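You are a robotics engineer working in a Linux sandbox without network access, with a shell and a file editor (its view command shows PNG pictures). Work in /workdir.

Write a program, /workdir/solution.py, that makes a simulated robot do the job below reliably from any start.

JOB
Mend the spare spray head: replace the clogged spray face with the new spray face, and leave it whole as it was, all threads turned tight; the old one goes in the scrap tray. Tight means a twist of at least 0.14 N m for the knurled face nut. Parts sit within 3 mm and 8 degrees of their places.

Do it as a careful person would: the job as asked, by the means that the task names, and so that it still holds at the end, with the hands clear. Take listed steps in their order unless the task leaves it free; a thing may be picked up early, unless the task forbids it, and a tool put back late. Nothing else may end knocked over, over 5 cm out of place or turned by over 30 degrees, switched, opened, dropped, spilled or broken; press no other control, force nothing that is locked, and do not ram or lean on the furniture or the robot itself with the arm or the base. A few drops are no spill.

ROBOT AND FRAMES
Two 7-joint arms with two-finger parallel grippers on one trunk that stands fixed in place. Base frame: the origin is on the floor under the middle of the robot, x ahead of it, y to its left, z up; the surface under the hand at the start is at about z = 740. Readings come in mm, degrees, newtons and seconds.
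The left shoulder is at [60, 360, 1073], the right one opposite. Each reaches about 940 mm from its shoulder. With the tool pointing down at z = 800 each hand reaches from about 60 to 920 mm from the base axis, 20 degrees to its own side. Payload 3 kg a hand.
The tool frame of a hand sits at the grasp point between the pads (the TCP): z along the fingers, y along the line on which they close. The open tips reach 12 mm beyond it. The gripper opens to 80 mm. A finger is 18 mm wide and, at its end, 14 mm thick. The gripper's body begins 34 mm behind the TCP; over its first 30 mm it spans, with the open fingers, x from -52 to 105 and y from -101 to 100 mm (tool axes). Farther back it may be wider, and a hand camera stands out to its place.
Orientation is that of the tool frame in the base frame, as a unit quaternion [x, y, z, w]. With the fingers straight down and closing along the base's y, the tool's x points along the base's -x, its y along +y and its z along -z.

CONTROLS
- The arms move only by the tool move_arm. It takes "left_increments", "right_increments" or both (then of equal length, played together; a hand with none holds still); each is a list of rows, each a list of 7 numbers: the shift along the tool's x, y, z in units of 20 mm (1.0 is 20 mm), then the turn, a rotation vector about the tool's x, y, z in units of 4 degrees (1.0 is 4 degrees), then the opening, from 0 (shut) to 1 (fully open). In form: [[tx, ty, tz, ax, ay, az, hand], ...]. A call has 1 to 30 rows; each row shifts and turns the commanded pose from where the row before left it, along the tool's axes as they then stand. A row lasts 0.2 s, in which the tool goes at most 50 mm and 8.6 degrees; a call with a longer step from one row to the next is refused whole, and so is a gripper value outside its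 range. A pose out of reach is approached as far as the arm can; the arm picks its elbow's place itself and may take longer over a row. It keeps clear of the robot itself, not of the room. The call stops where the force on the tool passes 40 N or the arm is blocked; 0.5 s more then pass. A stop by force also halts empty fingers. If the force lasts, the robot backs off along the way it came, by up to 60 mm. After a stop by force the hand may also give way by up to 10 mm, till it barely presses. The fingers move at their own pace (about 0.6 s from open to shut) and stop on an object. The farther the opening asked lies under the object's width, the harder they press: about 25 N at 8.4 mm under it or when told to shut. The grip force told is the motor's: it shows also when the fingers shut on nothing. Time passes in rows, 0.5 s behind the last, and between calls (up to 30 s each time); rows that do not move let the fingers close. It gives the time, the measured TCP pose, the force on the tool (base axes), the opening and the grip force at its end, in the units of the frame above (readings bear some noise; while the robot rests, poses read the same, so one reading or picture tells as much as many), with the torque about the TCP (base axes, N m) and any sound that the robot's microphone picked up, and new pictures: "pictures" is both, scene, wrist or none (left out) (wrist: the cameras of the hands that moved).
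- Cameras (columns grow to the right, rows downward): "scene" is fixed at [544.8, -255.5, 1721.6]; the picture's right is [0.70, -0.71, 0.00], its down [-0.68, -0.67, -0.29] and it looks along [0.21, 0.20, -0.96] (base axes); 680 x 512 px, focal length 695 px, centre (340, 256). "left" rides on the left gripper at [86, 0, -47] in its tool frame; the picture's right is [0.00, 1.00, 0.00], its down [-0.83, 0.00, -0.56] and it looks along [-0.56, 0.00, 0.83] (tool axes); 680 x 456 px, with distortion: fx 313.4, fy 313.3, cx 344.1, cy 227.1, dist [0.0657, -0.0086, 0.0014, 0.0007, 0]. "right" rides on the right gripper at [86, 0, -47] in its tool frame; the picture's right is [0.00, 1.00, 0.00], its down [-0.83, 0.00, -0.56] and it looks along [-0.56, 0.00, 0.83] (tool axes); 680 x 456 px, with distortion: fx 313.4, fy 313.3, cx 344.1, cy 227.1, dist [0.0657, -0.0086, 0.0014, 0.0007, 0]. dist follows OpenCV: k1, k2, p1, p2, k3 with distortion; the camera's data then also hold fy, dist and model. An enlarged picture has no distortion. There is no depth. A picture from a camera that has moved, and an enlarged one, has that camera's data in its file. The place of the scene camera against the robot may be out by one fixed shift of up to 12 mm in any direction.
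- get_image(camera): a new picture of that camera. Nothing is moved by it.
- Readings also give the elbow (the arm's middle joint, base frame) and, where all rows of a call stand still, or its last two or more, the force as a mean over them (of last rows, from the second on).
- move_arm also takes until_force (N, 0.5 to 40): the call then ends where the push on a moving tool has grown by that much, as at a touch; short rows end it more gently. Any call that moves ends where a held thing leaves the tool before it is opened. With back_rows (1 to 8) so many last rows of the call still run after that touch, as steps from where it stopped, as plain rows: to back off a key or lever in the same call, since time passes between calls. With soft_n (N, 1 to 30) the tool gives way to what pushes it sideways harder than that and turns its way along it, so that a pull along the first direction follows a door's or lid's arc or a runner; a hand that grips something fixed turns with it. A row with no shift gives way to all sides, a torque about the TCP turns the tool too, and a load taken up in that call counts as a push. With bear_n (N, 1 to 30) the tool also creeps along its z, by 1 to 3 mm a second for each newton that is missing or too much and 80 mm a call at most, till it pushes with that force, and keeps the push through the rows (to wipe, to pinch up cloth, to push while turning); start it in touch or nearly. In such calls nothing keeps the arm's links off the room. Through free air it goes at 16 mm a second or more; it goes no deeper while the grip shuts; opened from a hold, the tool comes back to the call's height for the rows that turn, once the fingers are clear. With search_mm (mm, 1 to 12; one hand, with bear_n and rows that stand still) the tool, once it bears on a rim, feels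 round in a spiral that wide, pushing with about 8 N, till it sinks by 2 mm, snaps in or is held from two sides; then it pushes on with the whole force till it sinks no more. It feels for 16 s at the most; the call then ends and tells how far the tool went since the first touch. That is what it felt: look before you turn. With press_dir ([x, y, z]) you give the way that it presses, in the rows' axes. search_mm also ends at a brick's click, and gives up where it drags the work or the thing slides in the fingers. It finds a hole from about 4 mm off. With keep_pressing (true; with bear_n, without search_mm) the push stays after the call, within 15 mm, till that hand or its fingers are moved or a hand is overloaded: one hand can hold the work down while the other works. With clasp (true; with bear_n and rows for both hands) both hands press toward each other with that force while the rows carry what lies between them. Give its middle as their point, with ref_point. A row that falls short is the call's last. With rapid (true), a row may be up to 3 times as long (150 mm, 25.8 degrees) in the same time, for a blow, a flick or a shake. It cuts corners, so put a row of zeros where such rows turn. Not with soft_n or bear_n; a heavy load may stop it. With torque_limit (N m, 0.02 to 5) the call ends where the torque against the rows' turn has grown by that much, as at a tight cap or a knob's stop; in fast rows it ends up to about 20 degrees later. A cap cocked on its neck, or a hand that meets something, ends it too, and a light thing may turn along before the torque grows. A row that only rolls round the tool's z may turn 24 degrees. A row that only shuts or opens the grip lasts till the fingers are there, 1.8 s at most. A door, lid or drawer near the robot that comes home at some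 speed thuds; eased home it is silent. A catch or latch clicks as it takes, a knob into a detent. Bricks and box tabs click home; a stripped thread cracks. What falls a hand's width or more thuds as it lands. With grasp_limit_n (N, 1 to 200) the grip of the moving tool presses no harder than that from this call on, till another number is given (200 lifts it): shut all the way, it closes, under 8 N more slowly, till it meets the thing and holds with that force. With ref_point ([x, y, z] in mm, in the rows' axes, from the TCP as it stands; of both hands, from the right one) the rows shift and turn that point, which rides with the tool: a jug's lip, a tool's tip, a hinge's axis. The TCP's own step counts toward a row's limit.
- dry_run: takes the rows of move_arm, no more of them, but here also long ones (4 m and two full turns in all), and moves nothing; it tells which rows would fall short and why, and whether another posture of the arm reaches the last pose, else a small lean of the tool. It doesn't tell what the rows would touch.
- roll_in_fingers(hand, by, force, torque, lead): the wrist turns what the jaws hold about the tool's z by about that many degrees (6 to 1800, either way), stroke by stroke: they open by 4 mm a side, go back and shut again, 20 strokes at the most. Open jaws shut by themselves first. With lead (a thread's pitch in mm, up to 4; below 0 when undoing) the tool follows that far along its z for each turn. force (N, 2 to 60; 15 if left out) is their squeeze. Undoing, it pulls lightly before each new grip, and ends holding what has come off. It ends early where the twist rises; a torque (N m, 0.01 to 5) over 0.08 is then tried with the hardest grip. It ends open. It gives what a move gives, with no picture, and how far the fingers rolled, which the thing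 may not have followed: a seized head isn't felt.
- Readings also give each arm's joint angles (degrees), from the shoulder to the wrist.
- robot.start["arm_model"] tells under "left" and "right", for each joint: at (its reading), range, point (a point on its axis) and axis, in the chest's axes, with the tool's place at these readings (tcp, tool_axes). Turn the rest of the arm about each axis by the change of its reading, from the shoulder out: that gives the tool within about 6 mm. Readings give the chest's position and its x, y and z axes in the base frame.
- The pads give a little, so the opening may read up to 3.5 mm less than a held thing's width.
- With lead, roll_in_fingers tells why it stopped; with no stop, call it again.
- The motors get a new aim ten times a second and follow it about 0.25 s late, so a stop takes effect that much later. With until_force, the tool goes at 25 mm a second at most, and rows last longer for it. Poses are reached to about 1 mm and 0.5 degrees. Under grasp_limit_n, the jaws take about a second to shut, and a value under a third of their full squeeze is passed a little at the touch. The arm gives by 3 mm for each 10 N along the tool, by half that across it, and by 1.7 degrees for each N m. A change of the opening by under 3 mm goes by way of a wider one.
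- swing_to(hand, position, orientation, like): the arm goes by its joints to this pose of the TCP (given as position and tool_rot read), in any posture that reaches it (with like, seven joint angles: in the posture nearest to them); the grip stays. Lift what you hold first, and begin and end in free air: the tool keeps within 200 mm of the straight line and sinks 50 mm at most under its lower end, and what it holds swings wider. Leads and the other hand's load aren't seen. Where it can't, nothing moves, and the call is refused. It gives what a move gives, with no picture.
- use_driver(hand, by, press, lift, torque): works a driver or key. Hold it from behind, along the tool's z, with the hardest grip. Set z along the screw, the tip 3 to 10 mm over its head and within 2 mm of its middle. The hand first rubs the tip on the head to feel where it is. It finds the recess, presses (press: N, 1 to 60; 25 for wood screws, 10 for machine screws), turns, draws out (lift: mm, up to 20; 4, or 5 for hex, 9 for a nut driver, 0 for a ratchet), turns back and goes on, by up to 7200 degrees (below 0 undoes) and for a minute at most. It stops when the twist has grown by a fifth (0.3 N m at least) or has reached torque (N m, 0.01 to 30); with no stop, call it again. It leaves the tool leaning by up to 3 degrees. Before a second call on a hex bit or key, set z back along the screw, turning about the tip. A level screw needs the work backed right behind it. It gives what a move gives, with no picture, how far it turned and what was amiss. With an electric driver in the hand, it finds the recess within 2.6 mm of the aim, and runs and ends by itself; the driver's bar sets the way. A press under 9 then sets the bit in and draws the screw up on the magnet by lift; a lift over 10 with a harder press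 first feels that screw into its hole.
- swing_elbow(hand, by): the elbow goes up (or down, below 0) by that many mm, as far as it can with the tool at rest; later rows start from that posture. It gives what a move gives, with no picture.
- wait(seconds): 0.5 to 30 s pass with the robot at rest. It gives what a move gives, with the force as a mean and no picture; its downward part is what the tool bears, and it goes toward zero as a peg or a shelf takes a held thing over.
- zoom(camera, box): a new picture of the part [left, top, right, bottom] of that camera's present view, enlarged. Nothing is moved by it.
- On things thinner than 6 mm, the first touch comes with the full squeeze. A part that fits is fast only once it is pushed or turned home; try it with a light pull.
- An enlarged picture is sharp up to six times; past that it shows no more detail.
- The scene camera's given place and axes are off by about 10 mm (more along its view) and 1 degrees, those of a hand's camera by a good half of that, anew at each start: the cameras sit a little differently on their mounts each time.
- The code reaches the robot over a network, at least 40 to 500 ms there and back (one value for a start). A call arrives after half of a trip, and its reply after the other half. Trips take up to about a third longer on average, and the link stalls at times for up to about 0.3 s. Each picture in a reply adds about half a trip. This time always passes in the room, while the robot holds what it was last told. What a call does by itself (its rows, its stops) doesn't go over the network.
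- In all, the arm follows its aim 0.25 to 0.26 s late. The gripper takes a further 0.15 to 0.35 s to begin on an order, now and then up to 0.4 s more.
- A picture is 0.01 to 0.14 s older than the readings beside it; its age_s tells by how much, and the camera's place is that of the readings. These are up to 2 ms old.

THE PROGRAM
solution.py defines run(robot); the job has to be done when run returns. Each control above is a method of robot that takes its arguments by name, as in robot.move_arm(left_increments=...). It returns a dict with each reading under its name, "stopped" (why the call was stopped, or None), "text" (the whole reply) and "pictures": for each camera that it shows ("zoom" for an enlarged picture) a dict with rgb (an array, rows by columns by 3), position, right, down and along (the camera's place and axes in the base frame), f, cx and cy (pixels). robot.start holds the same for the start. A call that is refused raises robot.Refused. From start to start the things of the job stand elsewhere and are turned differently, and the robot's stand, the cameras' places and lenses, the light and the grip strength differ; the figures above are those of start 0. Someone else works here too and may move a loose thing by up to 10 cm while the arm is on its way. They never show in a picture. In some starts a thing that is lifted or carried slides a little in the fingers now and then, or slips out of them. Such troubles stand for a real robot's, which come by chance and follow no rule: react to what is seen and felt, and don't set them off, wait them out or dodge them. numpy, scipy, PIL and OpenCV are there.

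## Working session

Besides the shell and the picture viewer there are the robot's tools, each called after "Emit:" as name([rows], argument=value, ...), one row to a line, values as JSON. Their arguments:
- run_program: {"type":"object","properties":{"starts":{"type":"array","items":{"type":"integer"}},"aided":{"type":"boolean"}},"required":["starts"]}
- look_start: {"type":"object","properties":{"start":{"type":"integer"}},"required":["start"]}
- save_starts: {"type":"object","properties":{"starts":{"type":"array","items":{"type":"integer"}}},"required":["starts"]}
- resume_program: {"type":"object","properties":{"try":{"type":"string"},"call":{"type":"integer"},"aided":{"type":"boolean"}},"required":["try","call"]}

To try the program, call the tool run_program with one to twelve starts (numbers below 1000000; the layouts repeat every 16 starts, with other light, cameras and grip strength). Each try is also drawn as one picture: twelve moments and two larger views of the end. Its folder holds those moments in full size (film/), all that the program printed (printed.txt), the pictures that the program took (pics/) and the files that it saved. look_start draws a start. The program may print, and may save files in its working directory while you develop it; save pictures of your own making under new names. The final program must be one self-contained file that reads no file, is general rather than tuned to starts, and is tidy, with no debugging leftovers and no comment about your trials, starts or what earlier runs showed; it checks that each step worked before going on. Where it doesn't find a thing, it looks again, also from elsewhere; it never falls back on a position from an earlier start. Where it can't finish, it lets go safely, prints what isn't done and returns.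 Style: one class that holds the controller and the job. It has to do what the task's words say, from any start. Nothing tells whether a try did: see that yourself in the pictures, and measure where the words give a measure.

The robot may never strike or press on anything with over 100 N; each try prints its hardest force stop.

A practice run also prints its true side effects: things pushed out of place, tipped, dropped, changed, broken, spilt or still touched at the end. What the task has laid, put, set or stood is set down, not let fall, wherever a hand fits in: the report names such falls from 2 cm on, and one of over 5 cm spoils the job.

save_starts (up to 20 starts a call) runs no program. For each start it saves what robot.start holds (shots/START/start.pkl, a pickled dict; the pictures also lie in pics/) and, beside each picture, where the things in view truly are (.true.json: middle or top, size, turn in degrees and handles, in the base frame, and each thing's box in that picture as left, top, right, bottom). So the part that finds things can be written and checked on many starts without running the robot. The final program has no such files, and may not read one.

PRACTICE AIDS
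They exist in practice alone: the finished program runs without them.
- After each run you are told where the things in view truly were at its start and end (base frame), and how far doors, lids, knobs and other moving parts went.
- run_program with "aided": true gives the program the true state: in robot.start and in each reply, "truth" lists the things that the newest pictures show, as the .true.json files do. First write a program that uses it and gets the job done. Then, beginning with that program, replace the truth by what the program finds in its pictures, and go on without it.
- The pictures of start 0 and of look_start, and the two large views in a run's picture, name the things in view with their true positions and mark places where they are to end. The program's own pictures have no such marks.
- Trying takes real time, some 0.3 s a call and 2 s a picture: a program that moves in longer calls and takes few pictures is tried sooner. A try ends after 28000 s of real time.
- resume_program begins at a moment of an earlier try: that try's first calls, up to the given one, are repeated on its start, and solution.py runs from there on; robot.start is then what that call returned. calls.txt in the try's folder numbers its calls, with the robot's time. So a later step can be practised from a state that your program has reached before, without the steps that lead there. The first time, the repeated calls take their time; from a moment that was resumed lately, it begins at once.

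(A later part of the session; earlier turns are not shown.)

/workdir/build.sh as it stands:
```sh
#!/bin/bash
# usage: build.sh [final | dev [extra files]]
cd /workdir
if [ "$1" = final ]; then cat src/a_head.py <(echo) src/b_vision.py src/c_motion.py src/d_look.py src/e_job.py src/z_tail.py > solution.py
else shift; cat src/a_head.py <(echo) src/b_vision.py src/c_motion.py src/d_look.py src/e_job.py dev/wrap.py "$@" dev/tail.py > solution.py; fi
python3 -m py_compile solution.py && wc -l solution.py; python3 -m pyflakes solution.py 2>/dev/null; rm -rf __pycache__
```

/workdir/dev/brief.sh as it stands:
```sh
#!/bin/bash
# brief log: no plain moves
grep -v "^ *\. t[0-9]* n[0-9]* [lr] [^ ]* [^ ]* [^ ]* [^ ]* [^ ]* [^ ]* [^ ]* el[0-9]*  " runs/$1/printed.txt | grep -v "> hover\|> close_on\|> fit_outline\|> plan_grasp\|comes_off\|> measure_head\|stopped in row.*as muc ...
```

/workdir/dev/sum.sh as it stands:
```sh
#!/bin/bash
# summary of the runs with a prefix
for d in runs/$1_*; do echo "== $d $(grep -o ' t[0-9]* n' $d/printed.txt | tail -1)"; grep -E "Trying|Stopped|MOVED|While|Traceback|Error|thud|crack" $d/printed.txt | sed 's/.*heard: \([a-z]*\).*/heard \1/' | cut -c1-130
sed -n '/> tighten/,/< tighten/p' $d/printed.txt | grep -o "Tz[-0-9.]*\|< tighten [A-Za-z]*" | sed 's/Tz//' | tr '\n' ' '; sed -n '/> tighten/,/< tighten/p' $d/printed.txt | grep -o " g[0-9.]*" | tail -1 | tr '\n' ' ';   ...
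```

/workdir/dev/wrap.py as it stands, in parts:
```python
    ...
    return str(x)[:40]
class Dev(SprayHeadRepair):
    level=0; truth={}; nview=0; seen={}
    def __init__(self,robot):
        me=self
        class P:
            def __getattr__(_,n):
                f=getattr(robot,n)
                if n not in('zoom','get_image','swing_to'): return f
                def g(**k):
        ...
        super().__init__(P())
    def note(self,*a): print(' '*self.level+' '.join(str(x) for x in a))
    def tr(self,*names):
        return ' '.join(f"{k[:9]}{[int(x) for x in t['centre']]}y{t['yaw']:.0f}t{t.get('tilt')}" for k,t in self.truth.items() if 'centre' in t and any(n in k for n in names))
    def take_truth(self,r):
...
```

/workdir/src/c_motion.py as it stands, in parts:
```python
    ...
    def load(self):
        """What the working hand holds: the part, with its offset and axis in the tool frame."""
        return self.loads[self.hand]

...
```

Emit:
run_program(starts=[3], aided=true)

```text
start 3: the program ran to its end; ended at 394 s after 203 calls; force stops 0; side effects: none; picture: runs/023_start3/film.png
truly, at the start (base frame, mm): spare spray valve middle [706.0, 19.0, 791.0], turned -112.0 degrees; new spray face middle [793.0, 285.0, 750.0], turned 161.0 degrees; bumper ring middle [720.0, 56.0, 820.0], turned -112.0 degrees; knurled face nut middle [720.0, 56.0, 840.0], turned -112.0 degrees; clogged spray face middle [720.0, 56.0, 824.0], turned -112.0 degrees; scrap top [779.0, -205.0, 744.0], turned -76.0 degrees; scrap tray middle [779.0, -205.0, 756.0], turned -76.0 degrees; spare parts pan middle [755.0, 250.0, 747.0], turned -90.0 degrees
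truly, at the end (base frame, mm): spare spray valve middle [706.0, 19.0, 791.0], turned -112.0 degrees; new spray face middle [720.0, 441.0, 746.0], turned 169.0 degrees; bumper ring middle [518.0, 0.0, 754.0], turned -112.0 degrees; knurled face nut middle [559.0, 120.0, 750.0], turned 66.0 degrees; clogged spray face middle [721.0, 55.0, 824.0], turned -112.0 degrees; scrap top [779.0, -205.0, 744.0], turned -76.0 degrees; scrap tray middle [779.0, -205.0, 756.0], turned -76.0 degrees; spare parts pan middle [756.0, 251.0, 747.0], turned -90.0 degrees
.3, 751.8] [-0.71, 0.71, 0.0] [10,10,10,60]
   < fit_outline {at=[517.3, 0.8, 757.6] axis=[-0.89, 0.25, 0.37] fit=0.26 miss=0.79}  cpu1.0
  < examine True [520.5, -0.2, 754.0][0.0, 0.0, 1.0] true bumper ri[521, -1, 754]y-112t0 cpu4.6
 > pick_up bumper ring left
  > plan_grasp bumper ring left
  < plan_grasp {hand=left position=[520.5, -0.2, 755.5] room=20}  cpu0.2
  . t374 n21 r 473.7,-521.0,999.3 e0.1,0.1,-0 F-0.3,-0.2,-0.2 Tz-0.02 o80.2 g0.2 j19,144,5,49,-25 el1397  
  . t379 n20 l 518.8,-0.8,812.1 e0.1,0.2,-110 F-0.4,0.7,-0.7 Tz0.02 o79.7 g0.0 j23,119,-22,33,-57 el1298  
  > read_part bumper ring
   view 31
   > fit_outline bumper ring [[{hand=left},arr]] [520.5, -0.2, 754.0] [0.0, 0.0, 1.0] [10,10,0.05,0.20]
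   < fit_outline {at=[521.2, -0.3, 754.0] axis=[-0.0, -0.0, 1.0] fit=0.86 miss=0.26}  cpu0.3
  < read_part True [521.2, -0.3, 754.0][0.0, 0.0, 1.0] true bumper ri[521, -1, 754]y-112t0 cpu0.4
  . t380 n2 l 523.0,-0.9,790.9 e0.1,0.2,-110 F-0.1,1.1,0.0 Tz-0.02 o79.7 g0.1 j21,117,-24,32,-56 el1282  
  . t382 n7 l 522.1,2.6,756.6 e-0.0,-0.2,-110 F0.6,-0.2,-0.4 Tz0.04 o79.7 g0.2 j19,116,-26,28,-55 el1267  
  . t383 n1 l 521.4,-0.4,755.5 e-0.2,-0.3,-110 F0.1,-0.2,0.2 Tz0.01 o79.7 g0.0 j19,116,-26,28,-54 el1268  
  > close_on bumper ring
   . t385 n1 l 521.5,-0.3,755.4 e-0.0,-0.2,-110 F0.1,0.1,-0.2 Tz-0.01 o59.1 g31.0 j19,116,-26,28,-54 el1268  
  < close_on None offset [-0.1, -0.0, 1.4][0.0, 0.0, -1.0] at [521.2, -0.3, 754.0] true bumper ri[521, -1, 754]y-112t0 cpu0.0
  . t386 n2 l 523.7,-0.4,786.1 e-0.2,-0.1,-110 F-0.9,-0.2,-0.8 Tz0.03 o59.1 g31.1 j21,117,-24,31,-56 el1281  bumper ri[524, -1, 785]y-112t0
> park
 > set_down {hand=left position=[520.0, 0.1, 755.5] room=20}
  . t387 n2 l 518.3,-0.2,797.6 e-0.0,-0.2,-110 F-0.3,0.4,-0.8 Tz-0.02 o59.1 g30.8 j22,119,-24,31,-56 el1294  bumper ri[518, -1, 796]y-112t0
  . t389 n7 l 518.2,-0.5,767.3 e-0.2,-0.3,-110 F0.1,0.2,0.4 Tz0.0 o59.1 g31.5 j20,117,-26,29,-55 el1273  bumper ri[518, -1, 766]y-112t0
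  . t391 n10 l 519.5,0.8,755.4 e0.3,-0.1,-110 F0.2,0.1,0.7 Tz-0.01 o59.1 g30.6 j19,116,-26,28,-54 el1268 stopped in row 8 (left hand): the force on the tool changed by as much as was asked; the commanded pose now lies on the row's line, as far along as th bumper ri[519, 0, 754]y-112t0
  . t392 n1 l 518.7,0.2,755.3 e0.3,-0.1,-110 F-0.1,0.4,-0.1 Tz0.01 o74.2 g0.1 j19,116,-26,28,-54 el1268  
  . t394 n3 l 517.9,0.9,804.3 e0.3,-0.1,-110 F0.5,0.2,0.0 Tz-0.04 o74.2 g0.1 j22,119,-23,32,-56 el1296  
 < set_down True  cpu0.0
```

```bash
cd /workdir; dev/brief.sh 023_start3 170 | sed -n '/< map_table/,$p' | grep -v "fit_outline\|view \|> examine\|> read_part\|> locate\|> set_down\|< set_down" | head -60; grep -A12 "> slide_clear" runs/023_start3/printed.txt | cut -c1-110 | grep " t[0-9]" | head -30
```

```text
 < map_table None leaf{score=2.90 yaw=-1.50 at=[884.5, 171.2, 740.0]} tray{score=0.82 yaw=105 at=[782.1, -205.8, 740.0]} pan{score=0.63 yaw=0 at=[754.0, 250.0, 740.0]} 
 < likely_places [[798.0, 296.0, 746.0],[740.0, 134.0, 746.0],[846.0, 140.0, 746.0],[768.0, -24.0, 746.0]]  
 < examine True [792.7, 284.6, 750.0][0.0, 0.0, 1.0] true new spray[793, 285, 750]y161t0 
MOVED new spray face [793.0, 285.0, 750.0] [810.0, 307.0, 750.0] 0.0 tilt 0
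> fetch new spray face
  < examine True [810.2, 307.4, 750.0][0.0, 0.0, 1.0] true new spray[810, 307, 750]y162t0 
 > pick_up new spray face left
  < plan_grasp {hand=left position=[810.2, 307.4, 759.0] room=-5.67}  
  < read_part True [810.8, 306.7, 750.0][0.0, 0.0, 1.0] true new spray[810, 307, 750]y162t0 
Trying again: the fingers met something at the new spray face.
> recover new spray face
  < examine True [810.3, 306.9, 750.0][0.0, 0.0, 1.0] true new spray[810, 307, 750]y161t0 
> fetch new spray face
 > pick_up new spray face left
  < plan_grasp {hand=left position=[810.3, 306.9, 759.0] room=-7.24}  
  < read_part True [810.6, 307.0, 750.0][0.0, 0.0, 1.0] true new spray[810, 307, 750]y161t0 
Trying again: the fingers met something at the new spray face.
> recover new spray face
  < examine True [811.3, 307.3, 750.0][0.0, 0.0, 1.0] true new spray[812, 308, 750]y161t0 
> fetch new spray face
 > pick_up new spray face left
  < plan_grasp {hand=left position=[811.3, 307.3, 759.0] room=-8.00}  
  > slide_clear new spray face
   MOVED new spray face [812.0, 308.0, 750.0] [794.0, 290.0, 750.0] 0.0 tilt 0
   < examine True [793.4, 290.6, 750.0][0.0, 0.0, 1.0] true new spray[794, 291, 750]y161t0 
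  < plan_grasp {hand=left position=[793.4, 290.6, 757.6] room=2.46}  
  < read_part True [793.9, 290.3, 750.0][0.0, 0.0, 1.0] true new spray[794, 291, 750]y161t0 
  < close_on None offset [-0.4, -0.0, 7.5][-0.0, -0.01, -1.0] at [793.9, 290.3, 750.0] true new spray[794, 290, 750]y161t0 
> park
> draw_head_near
> take_off knurled face nut
 > unscrew
  < measure_head None [720.1, 55.7, 830.0][0.04, -2.78, -4.62, 0.53, -0.41, -0.51] true spare spr[706, 19, 791]y-112t0 new spray[720, 441, 746]y169t0 bumper ri[720, 56, 8
  < close_on None offset [-0.5, 0.0, 8.4][0.0, -0.0, -1.0] at [720.1, 55.7, 840.5] true knurled f[720, 56, 840]y-112t0 
  < close_on None offset [0.5, 0.0, 8.9][-0.0, 0.01, -1.0] at [720.1, 55.7, 841.2] true knurled f[721, 56, 841]y127t0 
  < close_on None offset [-0.6, 0.0, 7.8][-0.01, -0.02, -1.0] at [720.1, 55.7, 841.8] true knurled f[721, 56, 842]y7t0 
  < close_on None offset [0.4, 0.0, 9.4][0.02, 0.0, -1.0] at [720.1, 55.7, 842.5] true knurled f[720, 56, 842]y-114t0 
  < close_on None offset [-0.9, -0.0, 9.2][-0.02, 0.02, -1.0] at [720.1, 55.7, 843.2] true knurled f[720, 56, 843]y126t0 
  < close_on None offset [0.0, 0.0, 9.4][-0.01, -0.02, -1.0] at [720.1, 55.7, 843.8] true knurled f[720, 56, 844]y6t0 
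  < close_on None offset [0.3, 0.0, 8.7][0.02, 0.01, -1.0] at [720.1, 55.7, 844.5] true knurled f[720, 56, 844]y-114t0 
  < close_on None offset [0.7, 0.0, 8.4][-0.01, 0.01, -1.0] at [720.1, 55.7, 845.2] true knurled f[720, 56, 845]y126t0 
  < close_on None offset [-0.7, 0.0, 8.6][0.0, -0.01, -1.0] at [720.1, 55.7, 845.8] true knurled f[720, 56, 846]y5t0 
  < close_on None offset [-0.8, 0.0, 8.2][0.01, 0.01, -1.0] at [720.1, 55.7, 846.5] true knurled f[720, 56, 846]y-115t0 
> park
 < examine True [579.5, 121.7, 750.5][0.0, 0.0, 1.0] true knurled f[580, 122, 750]y65t0 
SLIDE
> slide_clear knurled face nut
 MOVED knurled face nut [580.0, 122.0, 751.0] [566.0, 120.0, 751.0] 0.0 tilt 1
> fetch knurled face nut
  < examine True [565.2, 119.7, 750.5][0.0, 0.0, 1.0] true knurled f[565, 120, 750]y66t0 
 > pick_up knurled face nut left
  < plan_grasp {hand=left position=[565.2, 119.7, 759.0] room=20}  
  < read_part True [565.6, 119.6, 750.5][0.0, 0.0, 1.0] true knurled f[565, 120, 750]y66t0 
  < close_on None offset [-0.6, -0.0, 8.5][-0.0, 0.01, -1.0] at [565.6, 119.6, 750.5] true knurled f[566, 120, 751]y66t0 
> park
> draw_head_near
> take_off bumper ring
 < measure_head None [720.7, 55.6, 830.0][0.04, -2.78, -4.62, 0.53, -0.41, -0.51] true spare spr[706, 19, 791]y-112t0 new spray[720, 441, 746]y169t0 bumper ri[720, 56, 82
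 < close_on None offset [0.4, 0.0, 1.6][0.01, -0.0, -1.0] at [720.7, 55.6, 820.0] true bumper ri[720, 56, 820]y-112t0 
 . t319 n5 l 721.2,54.9,832.3 e0.0,0.2,-25 F1.1,-0.2,0.2 Tz0.02 o59.1 g31.2 j4,81,-4,51,2 el1220 heard: pop bumper ri[721, 55, 831]y-112t0
   . t114 n3 l 810.5,308.1,808.9 e0.5,0.1,-0 F-0.4,0.4,0.2 Tz0.02 o79.5 g0.1 j-2,71,1,53,3 el1181  
   . t116 n1 l 810.3,307.9,808.8 e0.5,0.1,-0 F-0.1,-0.1,0.0 Tz-0.02 o0.1 g23.9 j-2,71,1,53,3 el1181  
   . t120 n17 l 811.5,307.6,768.3 e0.3,0.1,-0 F-0.2,0.3,-0.5 Tz-0.03 o0.1 g23.7 j-2,68,1,51,3 el1154 stopped i
   . t122 n9 l 793.7,290.4,768.3 e0.2,-0.2,0 F0.3,-0.2,3.3 Tz-0.03 o0.1 g24.4 j-1,76,1,47,5 el1175  
   . t123 n3 l 793.2,292.1,815.3 e-0.2,-0.3,0 F0.4,-0.9,-0.1 Tz0.03 o0.1 g24.1 j-1,78,2,50,4 el1202  
     . t125 n4 l 811.9,306.3,860.3 e-0.0,0.1,11 F-0.4,-1.1,-0.6 Tz0.03 o79.5 g0.1 j-3,71,3,58,13 el1204  
 . t270 n10 l 580.0,121.5,813.2 e-0.2,0.3,-60 F0.3,-0.2,-0.7 Tz-0.03 o80.1 g0.1 j10,122,-9,30,-30 el1312  
 . t272 n1 l 580.1,121.9,813.1 e-0.2,0.3,-60 F0.1,0.1,0.0 Tz0.0 o0.0 g24.4 j10,122,-9,30,-30 el1312  
 . t276 n17 l 580.3,122.2,773.4 e-0.1,0.2,-60 F-0.3,0.8,0.5 Tz0.03 o0.0 g24.0 j8,120,-10,26,-29 el1288 stopped
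 . t278 n9 l 556.1,120.9,773.2 e-0.3,-0.2,-60 F1.5,0.5,4.3 Tz-0.02 o0.0 g23.8 j8,125,-10,23,-27 el1298  
 . t279 n3 l 555.9,120.4,820.1 e-0.3,-0.2,-60 F0.5,-0.3,-0.1 Tz-0.01 o0.0 g24.3 j10,127,-9,28,-28 el1326  
    . t282 n9 l 577.7,122.2,868.8 e0.2,0.1,-10 F-0.5,-0.2,1.0 Tz0.0 o79.8 g0.1 j2,123,-2,36,16 el1338  
 . t344 n20 l 468.5,519.3,998.1 e-0.3,-0.2,-0 F-0.5,0.8,-0.3 Tz0.0 o79.7 g0.0 j3,145,1,48,-22 el1397  
 . t349 n20 r 539.5,-0.2,819.0 e0.1,-0.1,80 F0.4,-0.2,0.8 Tz-0.02 o79.7 g0.1 j25,115,-24,36,-27 el1292  
 . t350 n1 r 539.2,-0.2,819.0 e0.1,-0.1,80 F-0.2,0.1,0.0 Tz0.0 o0.0 g24.0 j25,115,-24,36,-27 el1292  
 . t354 n17 r 541.1,-0.1,771.3 e0.1,-0.1,80 F-0.1,-0.6,-1.2 Tz0.0 o0.0 g24.0 j22,113,-27,32,-25 el1264  
 . t357 n9 r 517.2,0.2,762.9 e0.2,0.1,80 F1.5,0.6,3.3 Tz-0.01 o0.0 g24.1 j21,117,-28,29,-23 el1270  
 . t358 n3 r 515.6,-1.8,810.2 e-0.1,0.2,80 F0.2,0.5,-0.3 Tz-0.03 o0.0 g24.5 j25,119,-24,33,-26 el1299  
```

```bash
cd /workdir; python3 - <<'E'
p='dev/wrap.py'; s=open(p).read()
s=s.replace("    def note(self,*a): print(' '*self.level+' '.join(str(x) for x in a))","    def note(self,*a):\n        with open('log.txt','a') as f: f.write(' '*self.level+' '.join(str(x) for x in a)+'\\n')")
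s=s.replace("class Dev(","_print=print\ndef print(*a):\n    _print(*a)\n    with open('log.txt','a') as f: _print(*a,file=f)\nclass Dev(")
open(p,'w').write(s)
E
sed -i 's/printed.txt/log.txt/g' dev/sum.sh dev/brief.sh; for d in runs/0*; do [ -f $d/printed.txt ] && cp $d/printed.txt $d/log.txt; done; ./build.sh dev; df -h /workdir | tail -1; du -sh runs
```

```text
1472 solution.py
/dev/vda        252G  3.3G   78G   4% /
1.8G	runs
```

Emit:
run_program(starts=[28,64,65,68,69,71,72,73,74,75,77,79], aided=true)

```text
start 28: the program ran to its end; ended at 672 s after 454 calls; force stops 0; side effects: none; picture: runs/024_start28/film.png
truly, at the start (base frame, mm): spare spray valve middle [797.0, -91.0, 791.0], turned -101.0 degrees; new spray face middle [671.0, 155.0, 746.0], turned 144.0 degrees; bumper ring middle [805.0, -52.0, 820.0], turned -101.0 degrees; knurled face nut middle [805.0, -52.0, 840.0], turned -101.0 degrees; clogged spray face middle [805.0, -52.0, 824.0], turned -101.0 degrees; scrap top [812.0, -326.0, 744.0], turned -80.0 degrees; scrap tray middle [812.0, -326.0, 756.0], turned -80.0 degrees
truly, at the end (base frame, mm): spare spray valve middle [784.0, -93.0, 791.0], turned -94.0 degrees; new spray face middle [786.0, -53.0, 824.0], turned 71.0 degrees; bumper ring middle [787.0, -53.0, 820.0], turned -94.0 degrees; knurled face nut middle [787.0, -53.0, 840.0], turned -167.0 degrees; clogged spray face middle [815.0, -327.0, 750.0], turned -89.0 degrees; scrap top [812.0, -326.0, 744.0], turned -80.0 degrees; blue tape gun middle [764.0, 645.0, 769.0], turned 5.0 degrees

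start 64: the program ran to its end; ended at 393 s after 227 calls; force stops 0; side effects: none; picture: runs/024_start64/film.png
truly, at the start (base frame, mm): spare spray valve middle [690.0, -105.0, 791.0], turned -81.0 degrees; new spray face middle [833.0, -25.0, 746.0], turned 1.0 degrees; bumper ring middle [683.0, -65.0, 820.0], turned -81.0 degrees; knurled face nut middle [683.0, -65.0, 840.0], turned -81.0 degrees; clogged spray face middle [683.0, -65.0, 824.0], turned -81.0 degrees; scrap top [819.0, -314.0, 744.0], turned -118.0 degrees; spare parts pan middle [805.0, 150.0, 747.0], turned -90.0 degrees; scrap tray middle [819.0, -314.0, 756.0], turned -118.0 degrees
truly, at the end (base frame, mm): spare spray valve middle [690.0, -105.0, 791.0], turned -81.0 degrees; new spray face middle [682.0, -65.0, 824.0], turned -119.0 degrees; bumper ring middle [683.0, -65.0, 820.0], turned -85.0 degrees; knurled face nut middle [683.0, -65.0, 840.0], turned -137.0 degrees; clogged spray face middle [830.0, -318.0, 750.0], turned -100.0 degrees; scrap top [819.0, -314.0, 744.0], turned -118.0 degrees; blue tape gun middle [763.0, 645.0, 769.0], turned 5.0 degrees; brown carton right bottom flap middle [645.0, 843.0, 744.0], turned to -0.0 degrees (shut 90.0, open 0.0)
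truly, parts that move: brown carton right bottom flap turns from 90 (shut) to 0 (open) degrees: -0 at the start, -0 to -0 on the way, -0 at the end

start 65: the program ran to its end; ended at 440 s after 260 calls; force stops 0; side effects: none; picture: runs/024_start65/film.png
truly, at the start (base frame, mm): spare spray valve middle [613.0, -89.0, 791.0], turned -86.0 degrees; new spray face middle [731.0, -86.0, 746.0], turned -29.0 degrees; bumper ring middle [610.0, -49.0, 820.0], turned -86.0 degrees; knurled face nut middle [610.0, -49.0, 840.0], turned -86.0 degrees; clogged spray face middle [610.0, -49.0, 824.0], turned -86.0 degrees; scrap top [752.0, -329.0, 744.0], turned -106.0 degrees; spare parts pan middle [705.0, 150.0, 747.0], turned -90.0 degrees; scrap tray middle [752.0, -329.0, 756.0], turned -106.0 degrees
truly, at the end (base frame, mm): spare spray valve middle [613.0, -89.0, 791.0], turned -86.0 degrees; new spray face middle [610.0, -50.0, 824.0], turned -177.0 degrees; bumper ring middle [610.0, -49.0, 820.0], turned -145.0 degrees; knurled face nut middle [610.0, -49.0, 840.0], turned -138.0 degrees; clogged spray face middle [758.0, -334.0, 750.0], turned -106.0 degrees; scrap top [752.0, -329.0, 744.0], turned -106.0 degrees; blue tape gun middle [664.0, 645.0, 769.0], turned 5.0 degrees; brown carton right bottom flap middle [545.0, 843.0, 744.0], turned to -0.0 degrees (shut 90.0, open 0.0); scrap tray middle [752.0, -329.0, 756.0], turned -106.0 degrees; brown carton right wall middle [630.0, 843.0, 744.0], turned to 2.0 degrees (shut 90.0, open 0.0); brown carton back bottom flap middle [541.0, 878.0, 751.0], turned to 0.0 degrees (shut 90.0, open 0.0)
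truly, parts that move: brown carton back bottom flap turns from 90 (shut) to 0 (open) degrees: 0 at the start, 0 to 0 on the way, 0 at the end; brown carton right bottom flap turns from 90 (shut) to 0 (open) degrees: -0 at the start, -0 to -0 on the way, -0 at the end; brown carton right wall turns from 90 (shut) to 0 (open) degrees: 2 at the start, 2 to 2 on the way, 2 at the end
Trying again: the bumper ring does not go onto the head.

start 68: the program ran to its end; ended at 448 s after 250 calls; force stops 0; side effects: none; picture: runs/024_start68/film.png
truly, at the start (base frame, mm): spare spray valve middle [744.0, 125.0, 791.0], turned -83.0 degrees; new spray face middle [640.0, 273.0, 746.0], turned -14.0 degrees; bumper ring middle [739.0, 165.0, 820.0], turned -83.0 degrees; knurled face nut middle [739.0, 165.0, 840.0], turned -83.0 degrees; clogged spray face middle [739.0, 165.0, 824.0], turned -83.0 degrees; scrap top [776.0, -76.0, 744.0], turned -73.0 degrees; scrap tray middle [776.0, -76.0, 756.0], turned -73.0 degrees; spare parts pan middle [755.0, 350.0, 747.0], turned -90.0 degrees
truly, at the end (base frame, mm): spare spray valve middle [744.0, 126.0, 791.0], turned -83.0 degrees; new spray face middle [739.0, 166.0, 824.0], turned -26.0 degrees; bumper ring middle [739.0, 165.0, 820.0], turned -90.0 degrees; knurled face nut middle [739.0, 165.0, 840.0], turned -21.0 degrees; clogged spray face middle [782.0, -75.0, 750.0], turned -167.0 degrees; scrap top [776.0, -76.0, 744.0], turned -73.0 degrees; spare parts pan middle [755.0, 350.0, 747.0], turned -90.0 degrees
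Trying again: the new spray face has left the fingers.

start 69: the program ran to its end; ended at 518 s after 346 calls; force stops 0; side effects: none; picture: runs/024_start69/film.png
truly, at the start (base frame, mm): spare spray valve middle [682.0, 17.0, 791.0], turned -80.0 degrees; new spray face middle [840.0, -19.0, 746.0], turned -99.0 degrees; bumper ring middle [675.0, 56.0, 820.0], turned -80.0 degrees; knurled face nut middle [675.0, 56.0, 840.0], turned -80.0 degrees; clogged spray face middle [675.0, 56.0, 824.0], turned -80.0 degrees; scrap top [787.0, -198.0, 744.0], turned -59.0 degrees; spare parts pan middle [766.0, 250.0, 747.0], turned -91.0 degrees; scrap tray middle [787.0, -198.0, 756.0], turned -59.0 degrees
truly, at the end (base frame, mm): spare spray valve middle [682.0, 18.0, 791.0], turned -80.0 degrees; new spray face middle [675.0, 57.0, 824.0], turned -115.0 degrees; bumper ring middle [674.0, 57.0, 820.0], turned -67.0 degrees; knurled face nut middle [674.0, 57.0, 840.0], turned -110.0 degrees; clogged spray face middle [791.0, -199.0, 750.0], turned -151.0 degrees; scrap top [787.0, -198.0, 744.0], turned -59.0 degrees; blue tape gun middle [713.0, 745.0, 769.0], turned 5.0 degrees

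start 71: the program ran to its end; ended at 503 s after 287 calls; force stops 0; side effects: none; picture: runs/024_start71/film.png
truly, at the start (base frame, mm): spare spray valve middle [725.0, 65.0, 791.0], turned -123.0 degrees; new spray face middle [766.0, 349.0, 750.0], turned -165.0 degrees; bumper ring middle [746.0, 99.0, 820.0], turned -123.0 degrees; knurled face nut middle [746.0, 99.0, 840.0], turned -123.0 degrees; clogged spray face middle [746.0, 99.0, 824.0], turned -123.0 degrees; scrap top [794.0, -183.0, 744.0], turned -86.0 degrees; scrap tray middle [794.0, -183.0, 756.0], turned -86.0 degrees; spare parts pan middle [755.0, 300.0, 747.0], turned -90.0 degrees
truly, at the end (base frame, mm): spare spray valve middle [724.0, 66.0, 791.0], turned -122.0 degrees; new spray face middle [746.0, 99.0, 824.0], turned -95.0 degrees; bumper ring middle [746.0, 99.0, 820.0], turned -95.0 degrees; knurled face nut middle [746.0, 99.0, 840.0], turned -128.0 degrees; clogged spray face middle [802.0, -185.0, 750.0], turned 177.0 degrees; scrap top [794.0, -183.0, 744.0], turned -86.0 degrees; spare parts pan middle [755.0, 300.0, 747.0], turned -90.0 degrees

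start 72: the program ran to its end; ended at 475 s after 265 calls; force stops 0; side effects: none; picture: runs/024_start72/film.png
truly, at the start (base frame, mm): spare spray valve middle [639.0, -40.0, 791.0], turned -65.0 degrees; new spray face middle [589.0, 192.0, 746.0], turned 18.0 degrees; bumper ring middle [622.0, -3.0, 820.0], turned -65.0 degrees; knurled face nut middle [622.0, -3.0, 840.0], turned -65.0 degrees; clogged spray face middle [622.0, -3.0, 824.0], turned -65.0 degrees; scrap top [732.0, -262.0, 744.0], turned -94.0 degrees; spare parts pan middle [705.0, 200.0, 747.0], turned -90.0 degrees; scrap tray middle [732.0, -262.0, 756.0], turned -94.0 degrees
truly, at the end (base frame, mm): spare spray valve middle [639.0, -39.0, 791.0], turned -65.0 degrees; new spray face middle [622.0, -3.0, 824.0], turned -131.0 degrees; bumper ring middle [622.0, -3.0, 820.0], turned -73.0 degrees; knurled face nut middle [622.0, -3.0, 840.0], turned -141.0 degrees; clogged spray face middle [737.0, -265.0, 750.0], turned -65.0 degrees; scrap top [732.0, -262.0, 744.0], turned -94.0 degrees; blue tape gun middle [664.0, 695.0, 769.0], turned 5.0 degrees; scrap tray middle [732.0, -262.0, 756.0], turned -94.0 degrees
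Trying again: the bumper ring has left the fingers.

start 73: the program ran to its end; ended at 465 s after 260 calls; force stops 0; side effects: none; picture: runs/024_start73/film.png
truly, at the start (base frame, mm): spare spray valve middle [717.0, -41.0, 791.0], turned -65.0 degrees; new spray face middle [635.0, 110.0, 746.0], turned -30.0 degrees; bumper ring middle [700.0, -5.0, 820.0], turned -65.0 degrees; knurled face nut middle [700.0, -5.0, 840.0], turned -65.0 degrees; clogged spray face middle [700.0, -5.0, 824.0], turned -65.0 degrees; scrap top [755.0, -287.0, 744.0], turned -81.0 degrees; spare parts pan middle [755.0, 200.0, 747.0], turned -90.0 degrees; scrap tray middle [755.0, -287.0, 756.0], turned -81.0 degrees; spray head leaflet middle [983.0, 86.0, 873.0], turned -97.0 degrees
truly, at the end (base frame, mm): spare spray valve middle [717.0, -41.0, 791.0], turned -65.0 degrees; new spray face middle [700.0, -4.0, 824.0], turned 50.0 degrees; bumper ring middle [700.0, -5.0, 820.0], turned -15.0 degrees; knurled face nut middle [700.0, -5.0, 840.0], turned -129.0 degrees; clogged spray face middle [761.0, -287.0, 750.0], turned -125.0 degrees; scrap top [755.0, -287.0, 744.0], turned -81.0 degrees; blue tape gun middle [714.0, 695.0, 769.0], turned 5.0 degrees; scrap tray middle [755.0, -287.0, 756.0], turned -81.0 degrees

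start 74: the program ran to its end; ended at 466 s after 278 calls; force stops 0; side effects: none; picture: runs/024_start74/film.png
truly, at the start (base frame, mm): spare spray valve middle [789.0, 97.0, 791.0], turned -78.0 degrees; new spray face middle [654.0, 91.0, 746.0], turned 0.0 degrees; bumper ring middle [780.0, 136.0, 820.0], turned -78.0 degrees; knurled face nut middle [780.0, 136.0, 840.0], turned -78.0 degrees; clogged spray face middle [780.0, 136.0, 824.0], turned -78.0 degrees; scrap top [760.0, -133.0, 744.0], turned -76.0 degrees; scrap tray middle [760.0, -133.0, 756.0], turned -76.0 degrees; spare parts pan middle [755.0, 300.0, 747.0], turned -90.0 degrees
truly, at the end (base frame, mm): spare spray valve middle [789.0, 98.0, 791.0], turned -78.0 degrees; new spray face middle [781.0, 136.0, 824.0], turned -6.0 degrees; bumper ring middle [780.0, 137.0, 820.0], turned 28.0 degrees; knurled face nut middle [780.0, 137.0, 840.0], turned -92.0 degrees; clogged spray face middle [763.0, -132.0, 750.0], turned -117.0 degrees; scrap top [760.0, -133.0, 744.0], turned -76.0 degrees; spare parts pan middle [755.0, 300.0, 747.0], turned -90.0 degrees
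Trying again: the bumper ring does not go onto the head.

start 75: the program ran to its end; ended at 477 s after 321 calls; force stops 0; side effects: none; picture: runs/024_start75/film.png
truly, at the start (base frame, mm): spare spray valve middle [684.0, 48.0, 791.0], turned -84.0 degrees; new spray face middle [541.0, 286.0, 746.0], turned -1.0 degrees; bumper ring middle [679.0, 87.0, 820.0], turned -84.0 degrees; knurled face nut middle [679.0, 87.0, 840.0], turned -84.0 degrees; clogged spray face middle [679.0, 87.0, 824.0], turned -84.0 degrees; scrap top [680.0, -151.0, 744.0], turned -69.0 degrees; scrap tray middle [680.0, -151.0, 756.0], turned -69.0 degrees; spare parts pan middle [655.0, 300.0, 747.0], turned -90.0 degrees; spray head leaflet middle [900.0, 7.0, 873.0], turned -95.0 degrees
truly, at the end (base frame, mm): spare spray valve middle [683.0, 49.0, 791.0], turned -84.0 degrees; new spray face middle [679.0, 88.0, 824.0], turned -24.0 degrees; bumper ring middle [679.0, 88.0, 820.0], turned -77.0 degrees; knurled face nut middle [679.0, 88.0, 840.0], turned -133.0 degrees; clogged spray face middle [682.0, -153.0, 750.0], turned -64.0 degrees; scrap top [680.0, -151.0, 744.0], turned -69.0 degrees; spare parts pan middle [655.0, 300.0, 747.0], turned -90.0 degrees; blue tape gun middle [613.0, 795.0, 769.0], turned 5.0 degrees

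start 77: the program ran to its end; ended at 487 s after 264 calls; force stops 0; side effects: none; picture: runs/024_start77/film.png
truly, at the start (base frame, mm): spare spray valve middle [666.0, -79.0, 791.0], turned -52.0 degrees; new spray face middle [708.0, 144.0, 750.0], turned 89.0 degrees; bumper ring middle [642.0, -48.0, 820.0], turned -52.0 degrees; knurled face nut middle [642.0, -48.0, 840.0], turned -52.0 degrees; clogged spray face middle [642.0, -48.0, 824.0], turned -52.0 degrees; scrap top [749.0, -323.0, 744.0], turned -106.0 degrees; spare parts pan middle [755.0, 150.0, 747.0], turned -90.0 degrees; scrap tray middle [749.0, -323.0, 756.0], turned -106.0 degrees
truly, at the end (base frame, mm): spare spray valve middle [666.0, -79.0, 791.0], turned -51.0 degrees; new spray face middle [641.0, -48.0, 824.0], turned 53.0 degrees; bumper ring middle [641.0, -48.0, 820.0], turned -83.0 degrees; knurled face nut middle [641.0, -48.0, 840.0], turned -102.0 degrees; clogged spray face middle [758.0, -330.0, 750.0], turned -71.0 degrees; scrap top [749.0, -323.0, 744.0], turned -106.0 degrees; blue tape gun middle [714.0, 645.0, 769.0], turned 5.0 degrees; scrap tray middle [749.0, -323.0, 756.0], turned -106.0 degrees
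Trying again: the new spray face has left the fingers.
Trying again: the new spray face has left the fingers.

start 79: the program ran to its end; ended at 459 s after 262 calls; force stops 0; side effects: none; picture: runs/024_start79/film.png
truly, at the start (base frame, mm): spare spray valve middle [589.0, 114.0, 791.0], turned -84.0 degrees; new spray face middle [738.0, 139.0, 746.0], turned 5.0 degrees; bumper ring middle [585.0, 154.0, 820.0], turned -84.0 degrees; knurled face nut middle [585.0, 154.0, 840.0], turned -84.0 degrees; clogged spray face middle [585.0, 154.0, 824.0], turned -84.0 degrees; scrap top [689.0, -115.0, 744.0], turned -119.0 degrees; spare parts pan middle [638.0, 351.0, 747.0], turned -89.0 degrees; scrap tray middle [689.0, -115.0, 756.0], turned -119.0 degrees
truly, at the end (base frame, mm): spare spray valve middle [588.0, 115.0, 791.0], turned -84.0 degrees; new spray face middle [584.0, 155.0, 824.0], turned 65.0 degrees; bumper ring middle [584.0, 155.0, 820.0], turned -27.0 degrees; knurled face nut middle [584.0, 155.0, 840.0], turned 175.0 degrees; clogged spray face middle [685.0, -116.0, 750.0], turned -84.0 degrees; scrap top [689.0, -115.0, 744.0], turned -119.0 degrees; spare parts pan middle [638.0, 351.0, 747.0], turned -89.0 degrees
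Trying again: the bumper ring does not go onto the head.
```

```bash
cd /workdir; for s in 65 74 79; do echo == $s; sed -n '/> fit_ring/,/Trying again/p' runs/024_start$s/log.txt | sed -n '/> lower_onto_head/,/Trying/p' | head -22 | grep -v "view \|> measure\|> fit_out" | sed 's/j[-0-9,]* el[0-9]*//; s/the commanded pose.*as th//; s/spare spr.*bumper/bumper/' | cut -c1-230; done; python3 -c "
import json
d=json.load(open('/workdir/shots/3/pics/000_scene.true.json'));print(json.dumps(d)[:1500])"
```

```text
== 65
 > lower_onto_head bumper ring 0 0 -10
  . t256 n17 r 610.1,-48.5,919.0 e0.1,-0.1,30 F0.3,-1.0,-0.3 Tz0.02 o59.1 g30.6   bumper ri[611, -48, 918]y-116t0
  < measure_head None [610.4, -49.5, 830.0][-1.22, -4.54, -4.63, 0.25, 0.02, 0.99] true bumper ri[611, -48, 918]y-116t0 knurled f[501, 80, 750]y150t0 clogged s[758, -334, 750]y-106t0 cpu0.1
   < fit_outline {at=[610.4, -48.6, 919.1] axis=[0.02, 0.01, 1.0] fit=0.78 miss=0.31}  cpu0.4
  < measure_load None offset [0.2, 0.0, 1.0][0.0, -0.0, -1.0] at [609.9, -48.6, 918.0] true bumper ri[611, -48, 918]y-116t0 cpu0.4
  . t259 n8 r 610.2,-50.3,848.1 e-0.3,0.1,30 F0.4,-0.1,0.1 Tz0.02 o59.1 g31.2   bumper ri[611, -50, 847]y-116t0
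  . t260 n1 r 610.1,-50.4,848.1 e-0.1,0.1,30 F0.7,-0.6,-0.2 Tz0.02 o59.1 g31.3   bumper ri[611, -50, 847]y-116t0
  . t261 n1 r 610.9,-49.0,848.0 e-0.1,0.1,30 F0.0,-0.7,0.2 Tz-0.02 o59.1 g30.9   bumper ri[612, -49, 847]y-116t0
  . t262 n10 r 610.7,-49.3,843.9 e-0.1,0.1,30 F-0.3,-0.9,1.0 Tz-0.01 o59.1 g31.0  stopped in row 4 (right hand): the force on the tool changed by as much as was asked; the commanded pose now lies on the row's line, as far along as
  > press 8 3
   . t265 n3 r 609.4,-49.4,830.2 e0.3,0.8,30 F-2.0,-0.1,4.5 Tz-0.02 o59.1 g30.8  the right tool went since the first touch: [-1.3, 0.0, -13.7] | stopped in row 3 (right hand): it sank and bears again, or is held from two sides; th
  . t267 n6 r 610.4,-49.3,860.2 e0.3,0.8,30 F-0.3,0.1,-0.8 Tz0.01 o59.1 g31.2   bumper ri[611, -49, 859]y-115t1
Trying again: the bumper ring does not go onto the head.
 > lower_onto_head bumper ring 0 0 -10
  . t300 n17 r 607.8,-47.4,918.2 e0.0,0.0,30 F-0.4,-0.1,-0.1 Tz-0.04 o59.2 g30.8   bumper ri[608, -47, 917]y-145t0
== 74
 > lower_onto_head bumper ring 0 0 -10
  . t288 n17 l 780.5,136.7,919.6 e0.2,-0.0,-18 F1.0,-0.1,-0.3 Tz0.01 o58.4 g35.1   bumper ri[780, 137, 918]y-25t0
  < measure_head None [780.6, 137.0, 830.0][4.06, 4.85, -9.45, 0.22, -0.02, -0.32] true bumper ri[780, 137, 918]y-25t0 knurled f[560, 181, 750]y164t0 clogged s[763, -132, 750]y-117t0 cpu0.1
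   < fit_outline {at=[781.0, 136.0, 918.0] axis=[0.03, -0.01, 1.0] fit=0.77 miss=0.34}  cpu0.2
  < measure_load None offset [0.1, -0.0, 1.4][-0.0, 0.0, -1.0] at [780.4, 136.7, 918.2] true bumper ri[780, 136, 918]y-25t0 cpu0.3
  . t290 n8 l 781.1,136.6,845.7 e0.2,-0.0,-17 F-0.3,0.3,-0.4 Tz0.0 o58.4 g35.3   bumper ri[781, 137, 844]y-25t0
  . t291 n1 l 781.0,136.0,848.2 e-0.4,-0.1,-18 F-0.2,0.1,0.9 Tz0.01 o58.4 g34.6   bumper ri[781, 136, 847]y-25t0
  . t292 n1 l 780.0,136.8,849.0 e0.2,-0.0,-18 F-0.2,0.3,-0.2 Tz-0.01 o58.4 g34.4   bumper ri[780, 137, 848]y-25t0
  . t293 n1 l 780.0,136.7,849.0 e0.2,-0.0,-18 F0.0,-0.6,-0.5 Tz-0.03 o58.4 g34.8   bumper ri[780, 137, 848]y-25t0
  . t294 n1 l 781.9,137.8,848.0 e-0.4,-0.2,-18 F-0.4,-0.8,0.9 Tz0.02 o58.4 g35.3   bumper ri[782, 138, 847]y-25t0
  . t294 n1 l 780.0,136.7,848.5 e0.2,-0.1,-18 F0.0,-0.1,-0.2 Tz-0.01 o58.4 g35.0   bumper ri[780, 137, 847]y-25t0
  . t295 n1 l 781.1,136.5,848.2 e0.2,-0.1,-18 F-0.2,-0.3,-0.3 Tz-0.01 o58.4 g35.0   bumper ri[781, 137, 847]y-25t0
  . t296 n10 l 781.4,137.0,843.8 e0.2,-0.1,-18 F-0.3,-1.2,0.2 Tz0.01 o58.4 g35.0  stopped in row 4 (left hand): the force on the tool changed by as much as was asked;  bumper ri[782, 137, 843]y-25t0
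  > press 8 3
   . t300 n3 l 781.1,136.8,830.8 e-0.0,0.5,-18 F-1.8,0.3,4.4 Tz0.02 o58.4 g35.3  the left tool went since the first touch: [-0.3, -0.1, -13.0] | stopped in row 3 (left hand): it sank and bears again, or is held from two sides; the
  . t301 n6 l 782.0,137.2,859.4 e-0.0,0.5,-18 F0.4,-0.4,-0.9 Tz0.03 o58.4 g34.9   bumper ri[782, 137, 858]y-25t1
Trying again: the bumper ring does not go onto the head.
== 79
 > lower_onto_head bumper ring 0 0 -10
  . t256 n11 l 585.9,156.6,917.8 e-0.0,-0.2,-21 F0.6,-0.7,-0.2 Tz0.03 o59.0 g26.5   bumper ri[587, 156, 916]y-56t0
  < measure_head None [585.1, 153.9, 830.0][-2.35, -8.63, 10.0, 0.22, -0.27, -0.54] true bumper ri[587, 156, 916]y-56t0 knurled f[500, -60, 750]y160t0 clogged s[685, -116, 750]y-84t0 cpu0.1
   < fit_outline {at=[584.1, 157.5, 919.9] axis=[-0.06, 0.02, 1.0] fit=1.00 miss=0.11}  cpu0.1
  < measure_load None offset [2.0, 0.2, -2.1][0.06, 0.0, -1.0] at [584.1, 157.5, 919.9] true bumper ri[587, 156, 916]y-56t0 cpu0.2
  . t259 n9 l 585.6,151.6,845.0 e1.3,3.1,-21 F0.4,0.3,0.2 Tz0.0 o59.0 g26.3   bumper ri[586, 151, 843]y-56t3
  . t260 n1 l 586.9,151.9,844.8 e1.2,3.2,-21 F-0.6,-1.1,-0.2 Tz-0.01 o59.0 g25.9   bumper ri[588, 152, 843]y-56t3
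  . t261 n1 l 585.7,153.6,844.3 e1.2,2.6,-21 F0.5,0.5,-1.1 Tz-0.02 o59.0 g26.0   bumper ri[587, 153, 842]y-56t3
  . t262 n1 l 587.6,152.9,845.5 e0.9,3.1,-21 F0.8,-0.3,-0.3 Tz0.0 o59.0 g26.1   bumper ri[588, 153, 844]y-56t3
  . t263 n1 l 587.0,153.0,844.6 e0.9,3.1,-21 F-0.5,-0.2,-0.6 Tz-0.01 o59.0 g25.7   bumper ri[588, 153, 843]y-56t3
  . t264 n10 l 587.0,152.8,843.8 e0.9,3.1,-21 F0.2,0.2,-0.3 Tz0.02 o58.8 g26.0  stopped in row 2 (left hand): the force on the tool changed by as much as was asked;  bumper ri[588, 152, 842]y-56t3
  > press 8 3
   . t269 n3 l 585.3,154.0,824.3 e1.5,3.2,-21 F-1.5,0.5,5.2 Tz0.01 o58.8 g26.0  the left tool went since the first touch: [-1.8, 1.4, -19.4] | stopped in row 3 (left hand): it sank and bears again, or is held from two sides; the c
  . t272 n7 l 585.0,154.3,856.3 e1.7,3.2,-21 F0.4,1.4,-0.2 Tz-0.03 o58.8 g25.3   bumper ri[586, 154, 855]y-56t6
Trying again: the bumper ring does not go onto the head.
 > lower_onto_head bumper ring 0 0 -10
  . t308 n11 l 584.1,156.5,918.1 e0.0,0.2,-21 F0.3,0.7,-0.3 Tz0.0 o59.0 g26.0   bumper ri[585, 156, 916]y-27t0
{"time_s": 0.0, "things": [{"name": "spare spray valve", "centre": [706.0, 19.0, 791.0], "size": [180.0, 110.0, 102.0], "yaw": -112.0, "tilt": 0, "foot_top_z": [740.0, 842.0], "box": [316, 256, 400, 316]}, {"name": "new spray face", "centre": [793.0, 285.0, 750.0], "size": [48.0, 48.0, 12.0], "yaw": 161.0, "tilt": 0, "foot_top_z": [744.0, 756.0], "box": [258, 335, 280, 354]}, {"name": "bumper ring", "centre": [720.0, 56.0, 820.0], "size": [60.0, 60.0, 28.0], "yaw": -112.0, "tilt": 0, "foot_top_z": [806.0, 834.0], "box": [333, 259, 359, 284]}, {"name": "knurled face nut", "centre": [720.0, 56.0, 840.0], "size": [22.0, 22.0, 21.0], "yaw": -112.0, "tilt": 0, "foot_top_z": [830.0, 851.0], "box": [341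, 258, 351, 271]}, {"name": "clogged spray face", "centre": [720.0, 56.0, 824.0], "size": [48.0, 48.0, 12.0], "yaw": -112.0, "tilt": 0, "foot_top_z": [818.0, 830.0], "box": [337, 263, 355, 273]}, {"name": "scrap", "top": [779.0, -205.0, 744.0], "size": [134.0, 104.0], "yaw": -76.0}, {"name": "scrap tray", "centre": [779.0, -205.0, 756.0], "size": [140.0, 110.0, 32.0], "yaw": -76.0, "tilt": 0, "foot_top_z": [740.0, 772.0], "box": [347, 221, 395, 247]}, {"name": "spare parts pan", "centre": [755.0, 250.0, 747.0], "size": [170.0, 170.0, 14.0], "yaw": -90.0, "tilt": 0, "foot_top_z": [740.0, 754.0], "box": [241, 305, 341, 380]}]}
```

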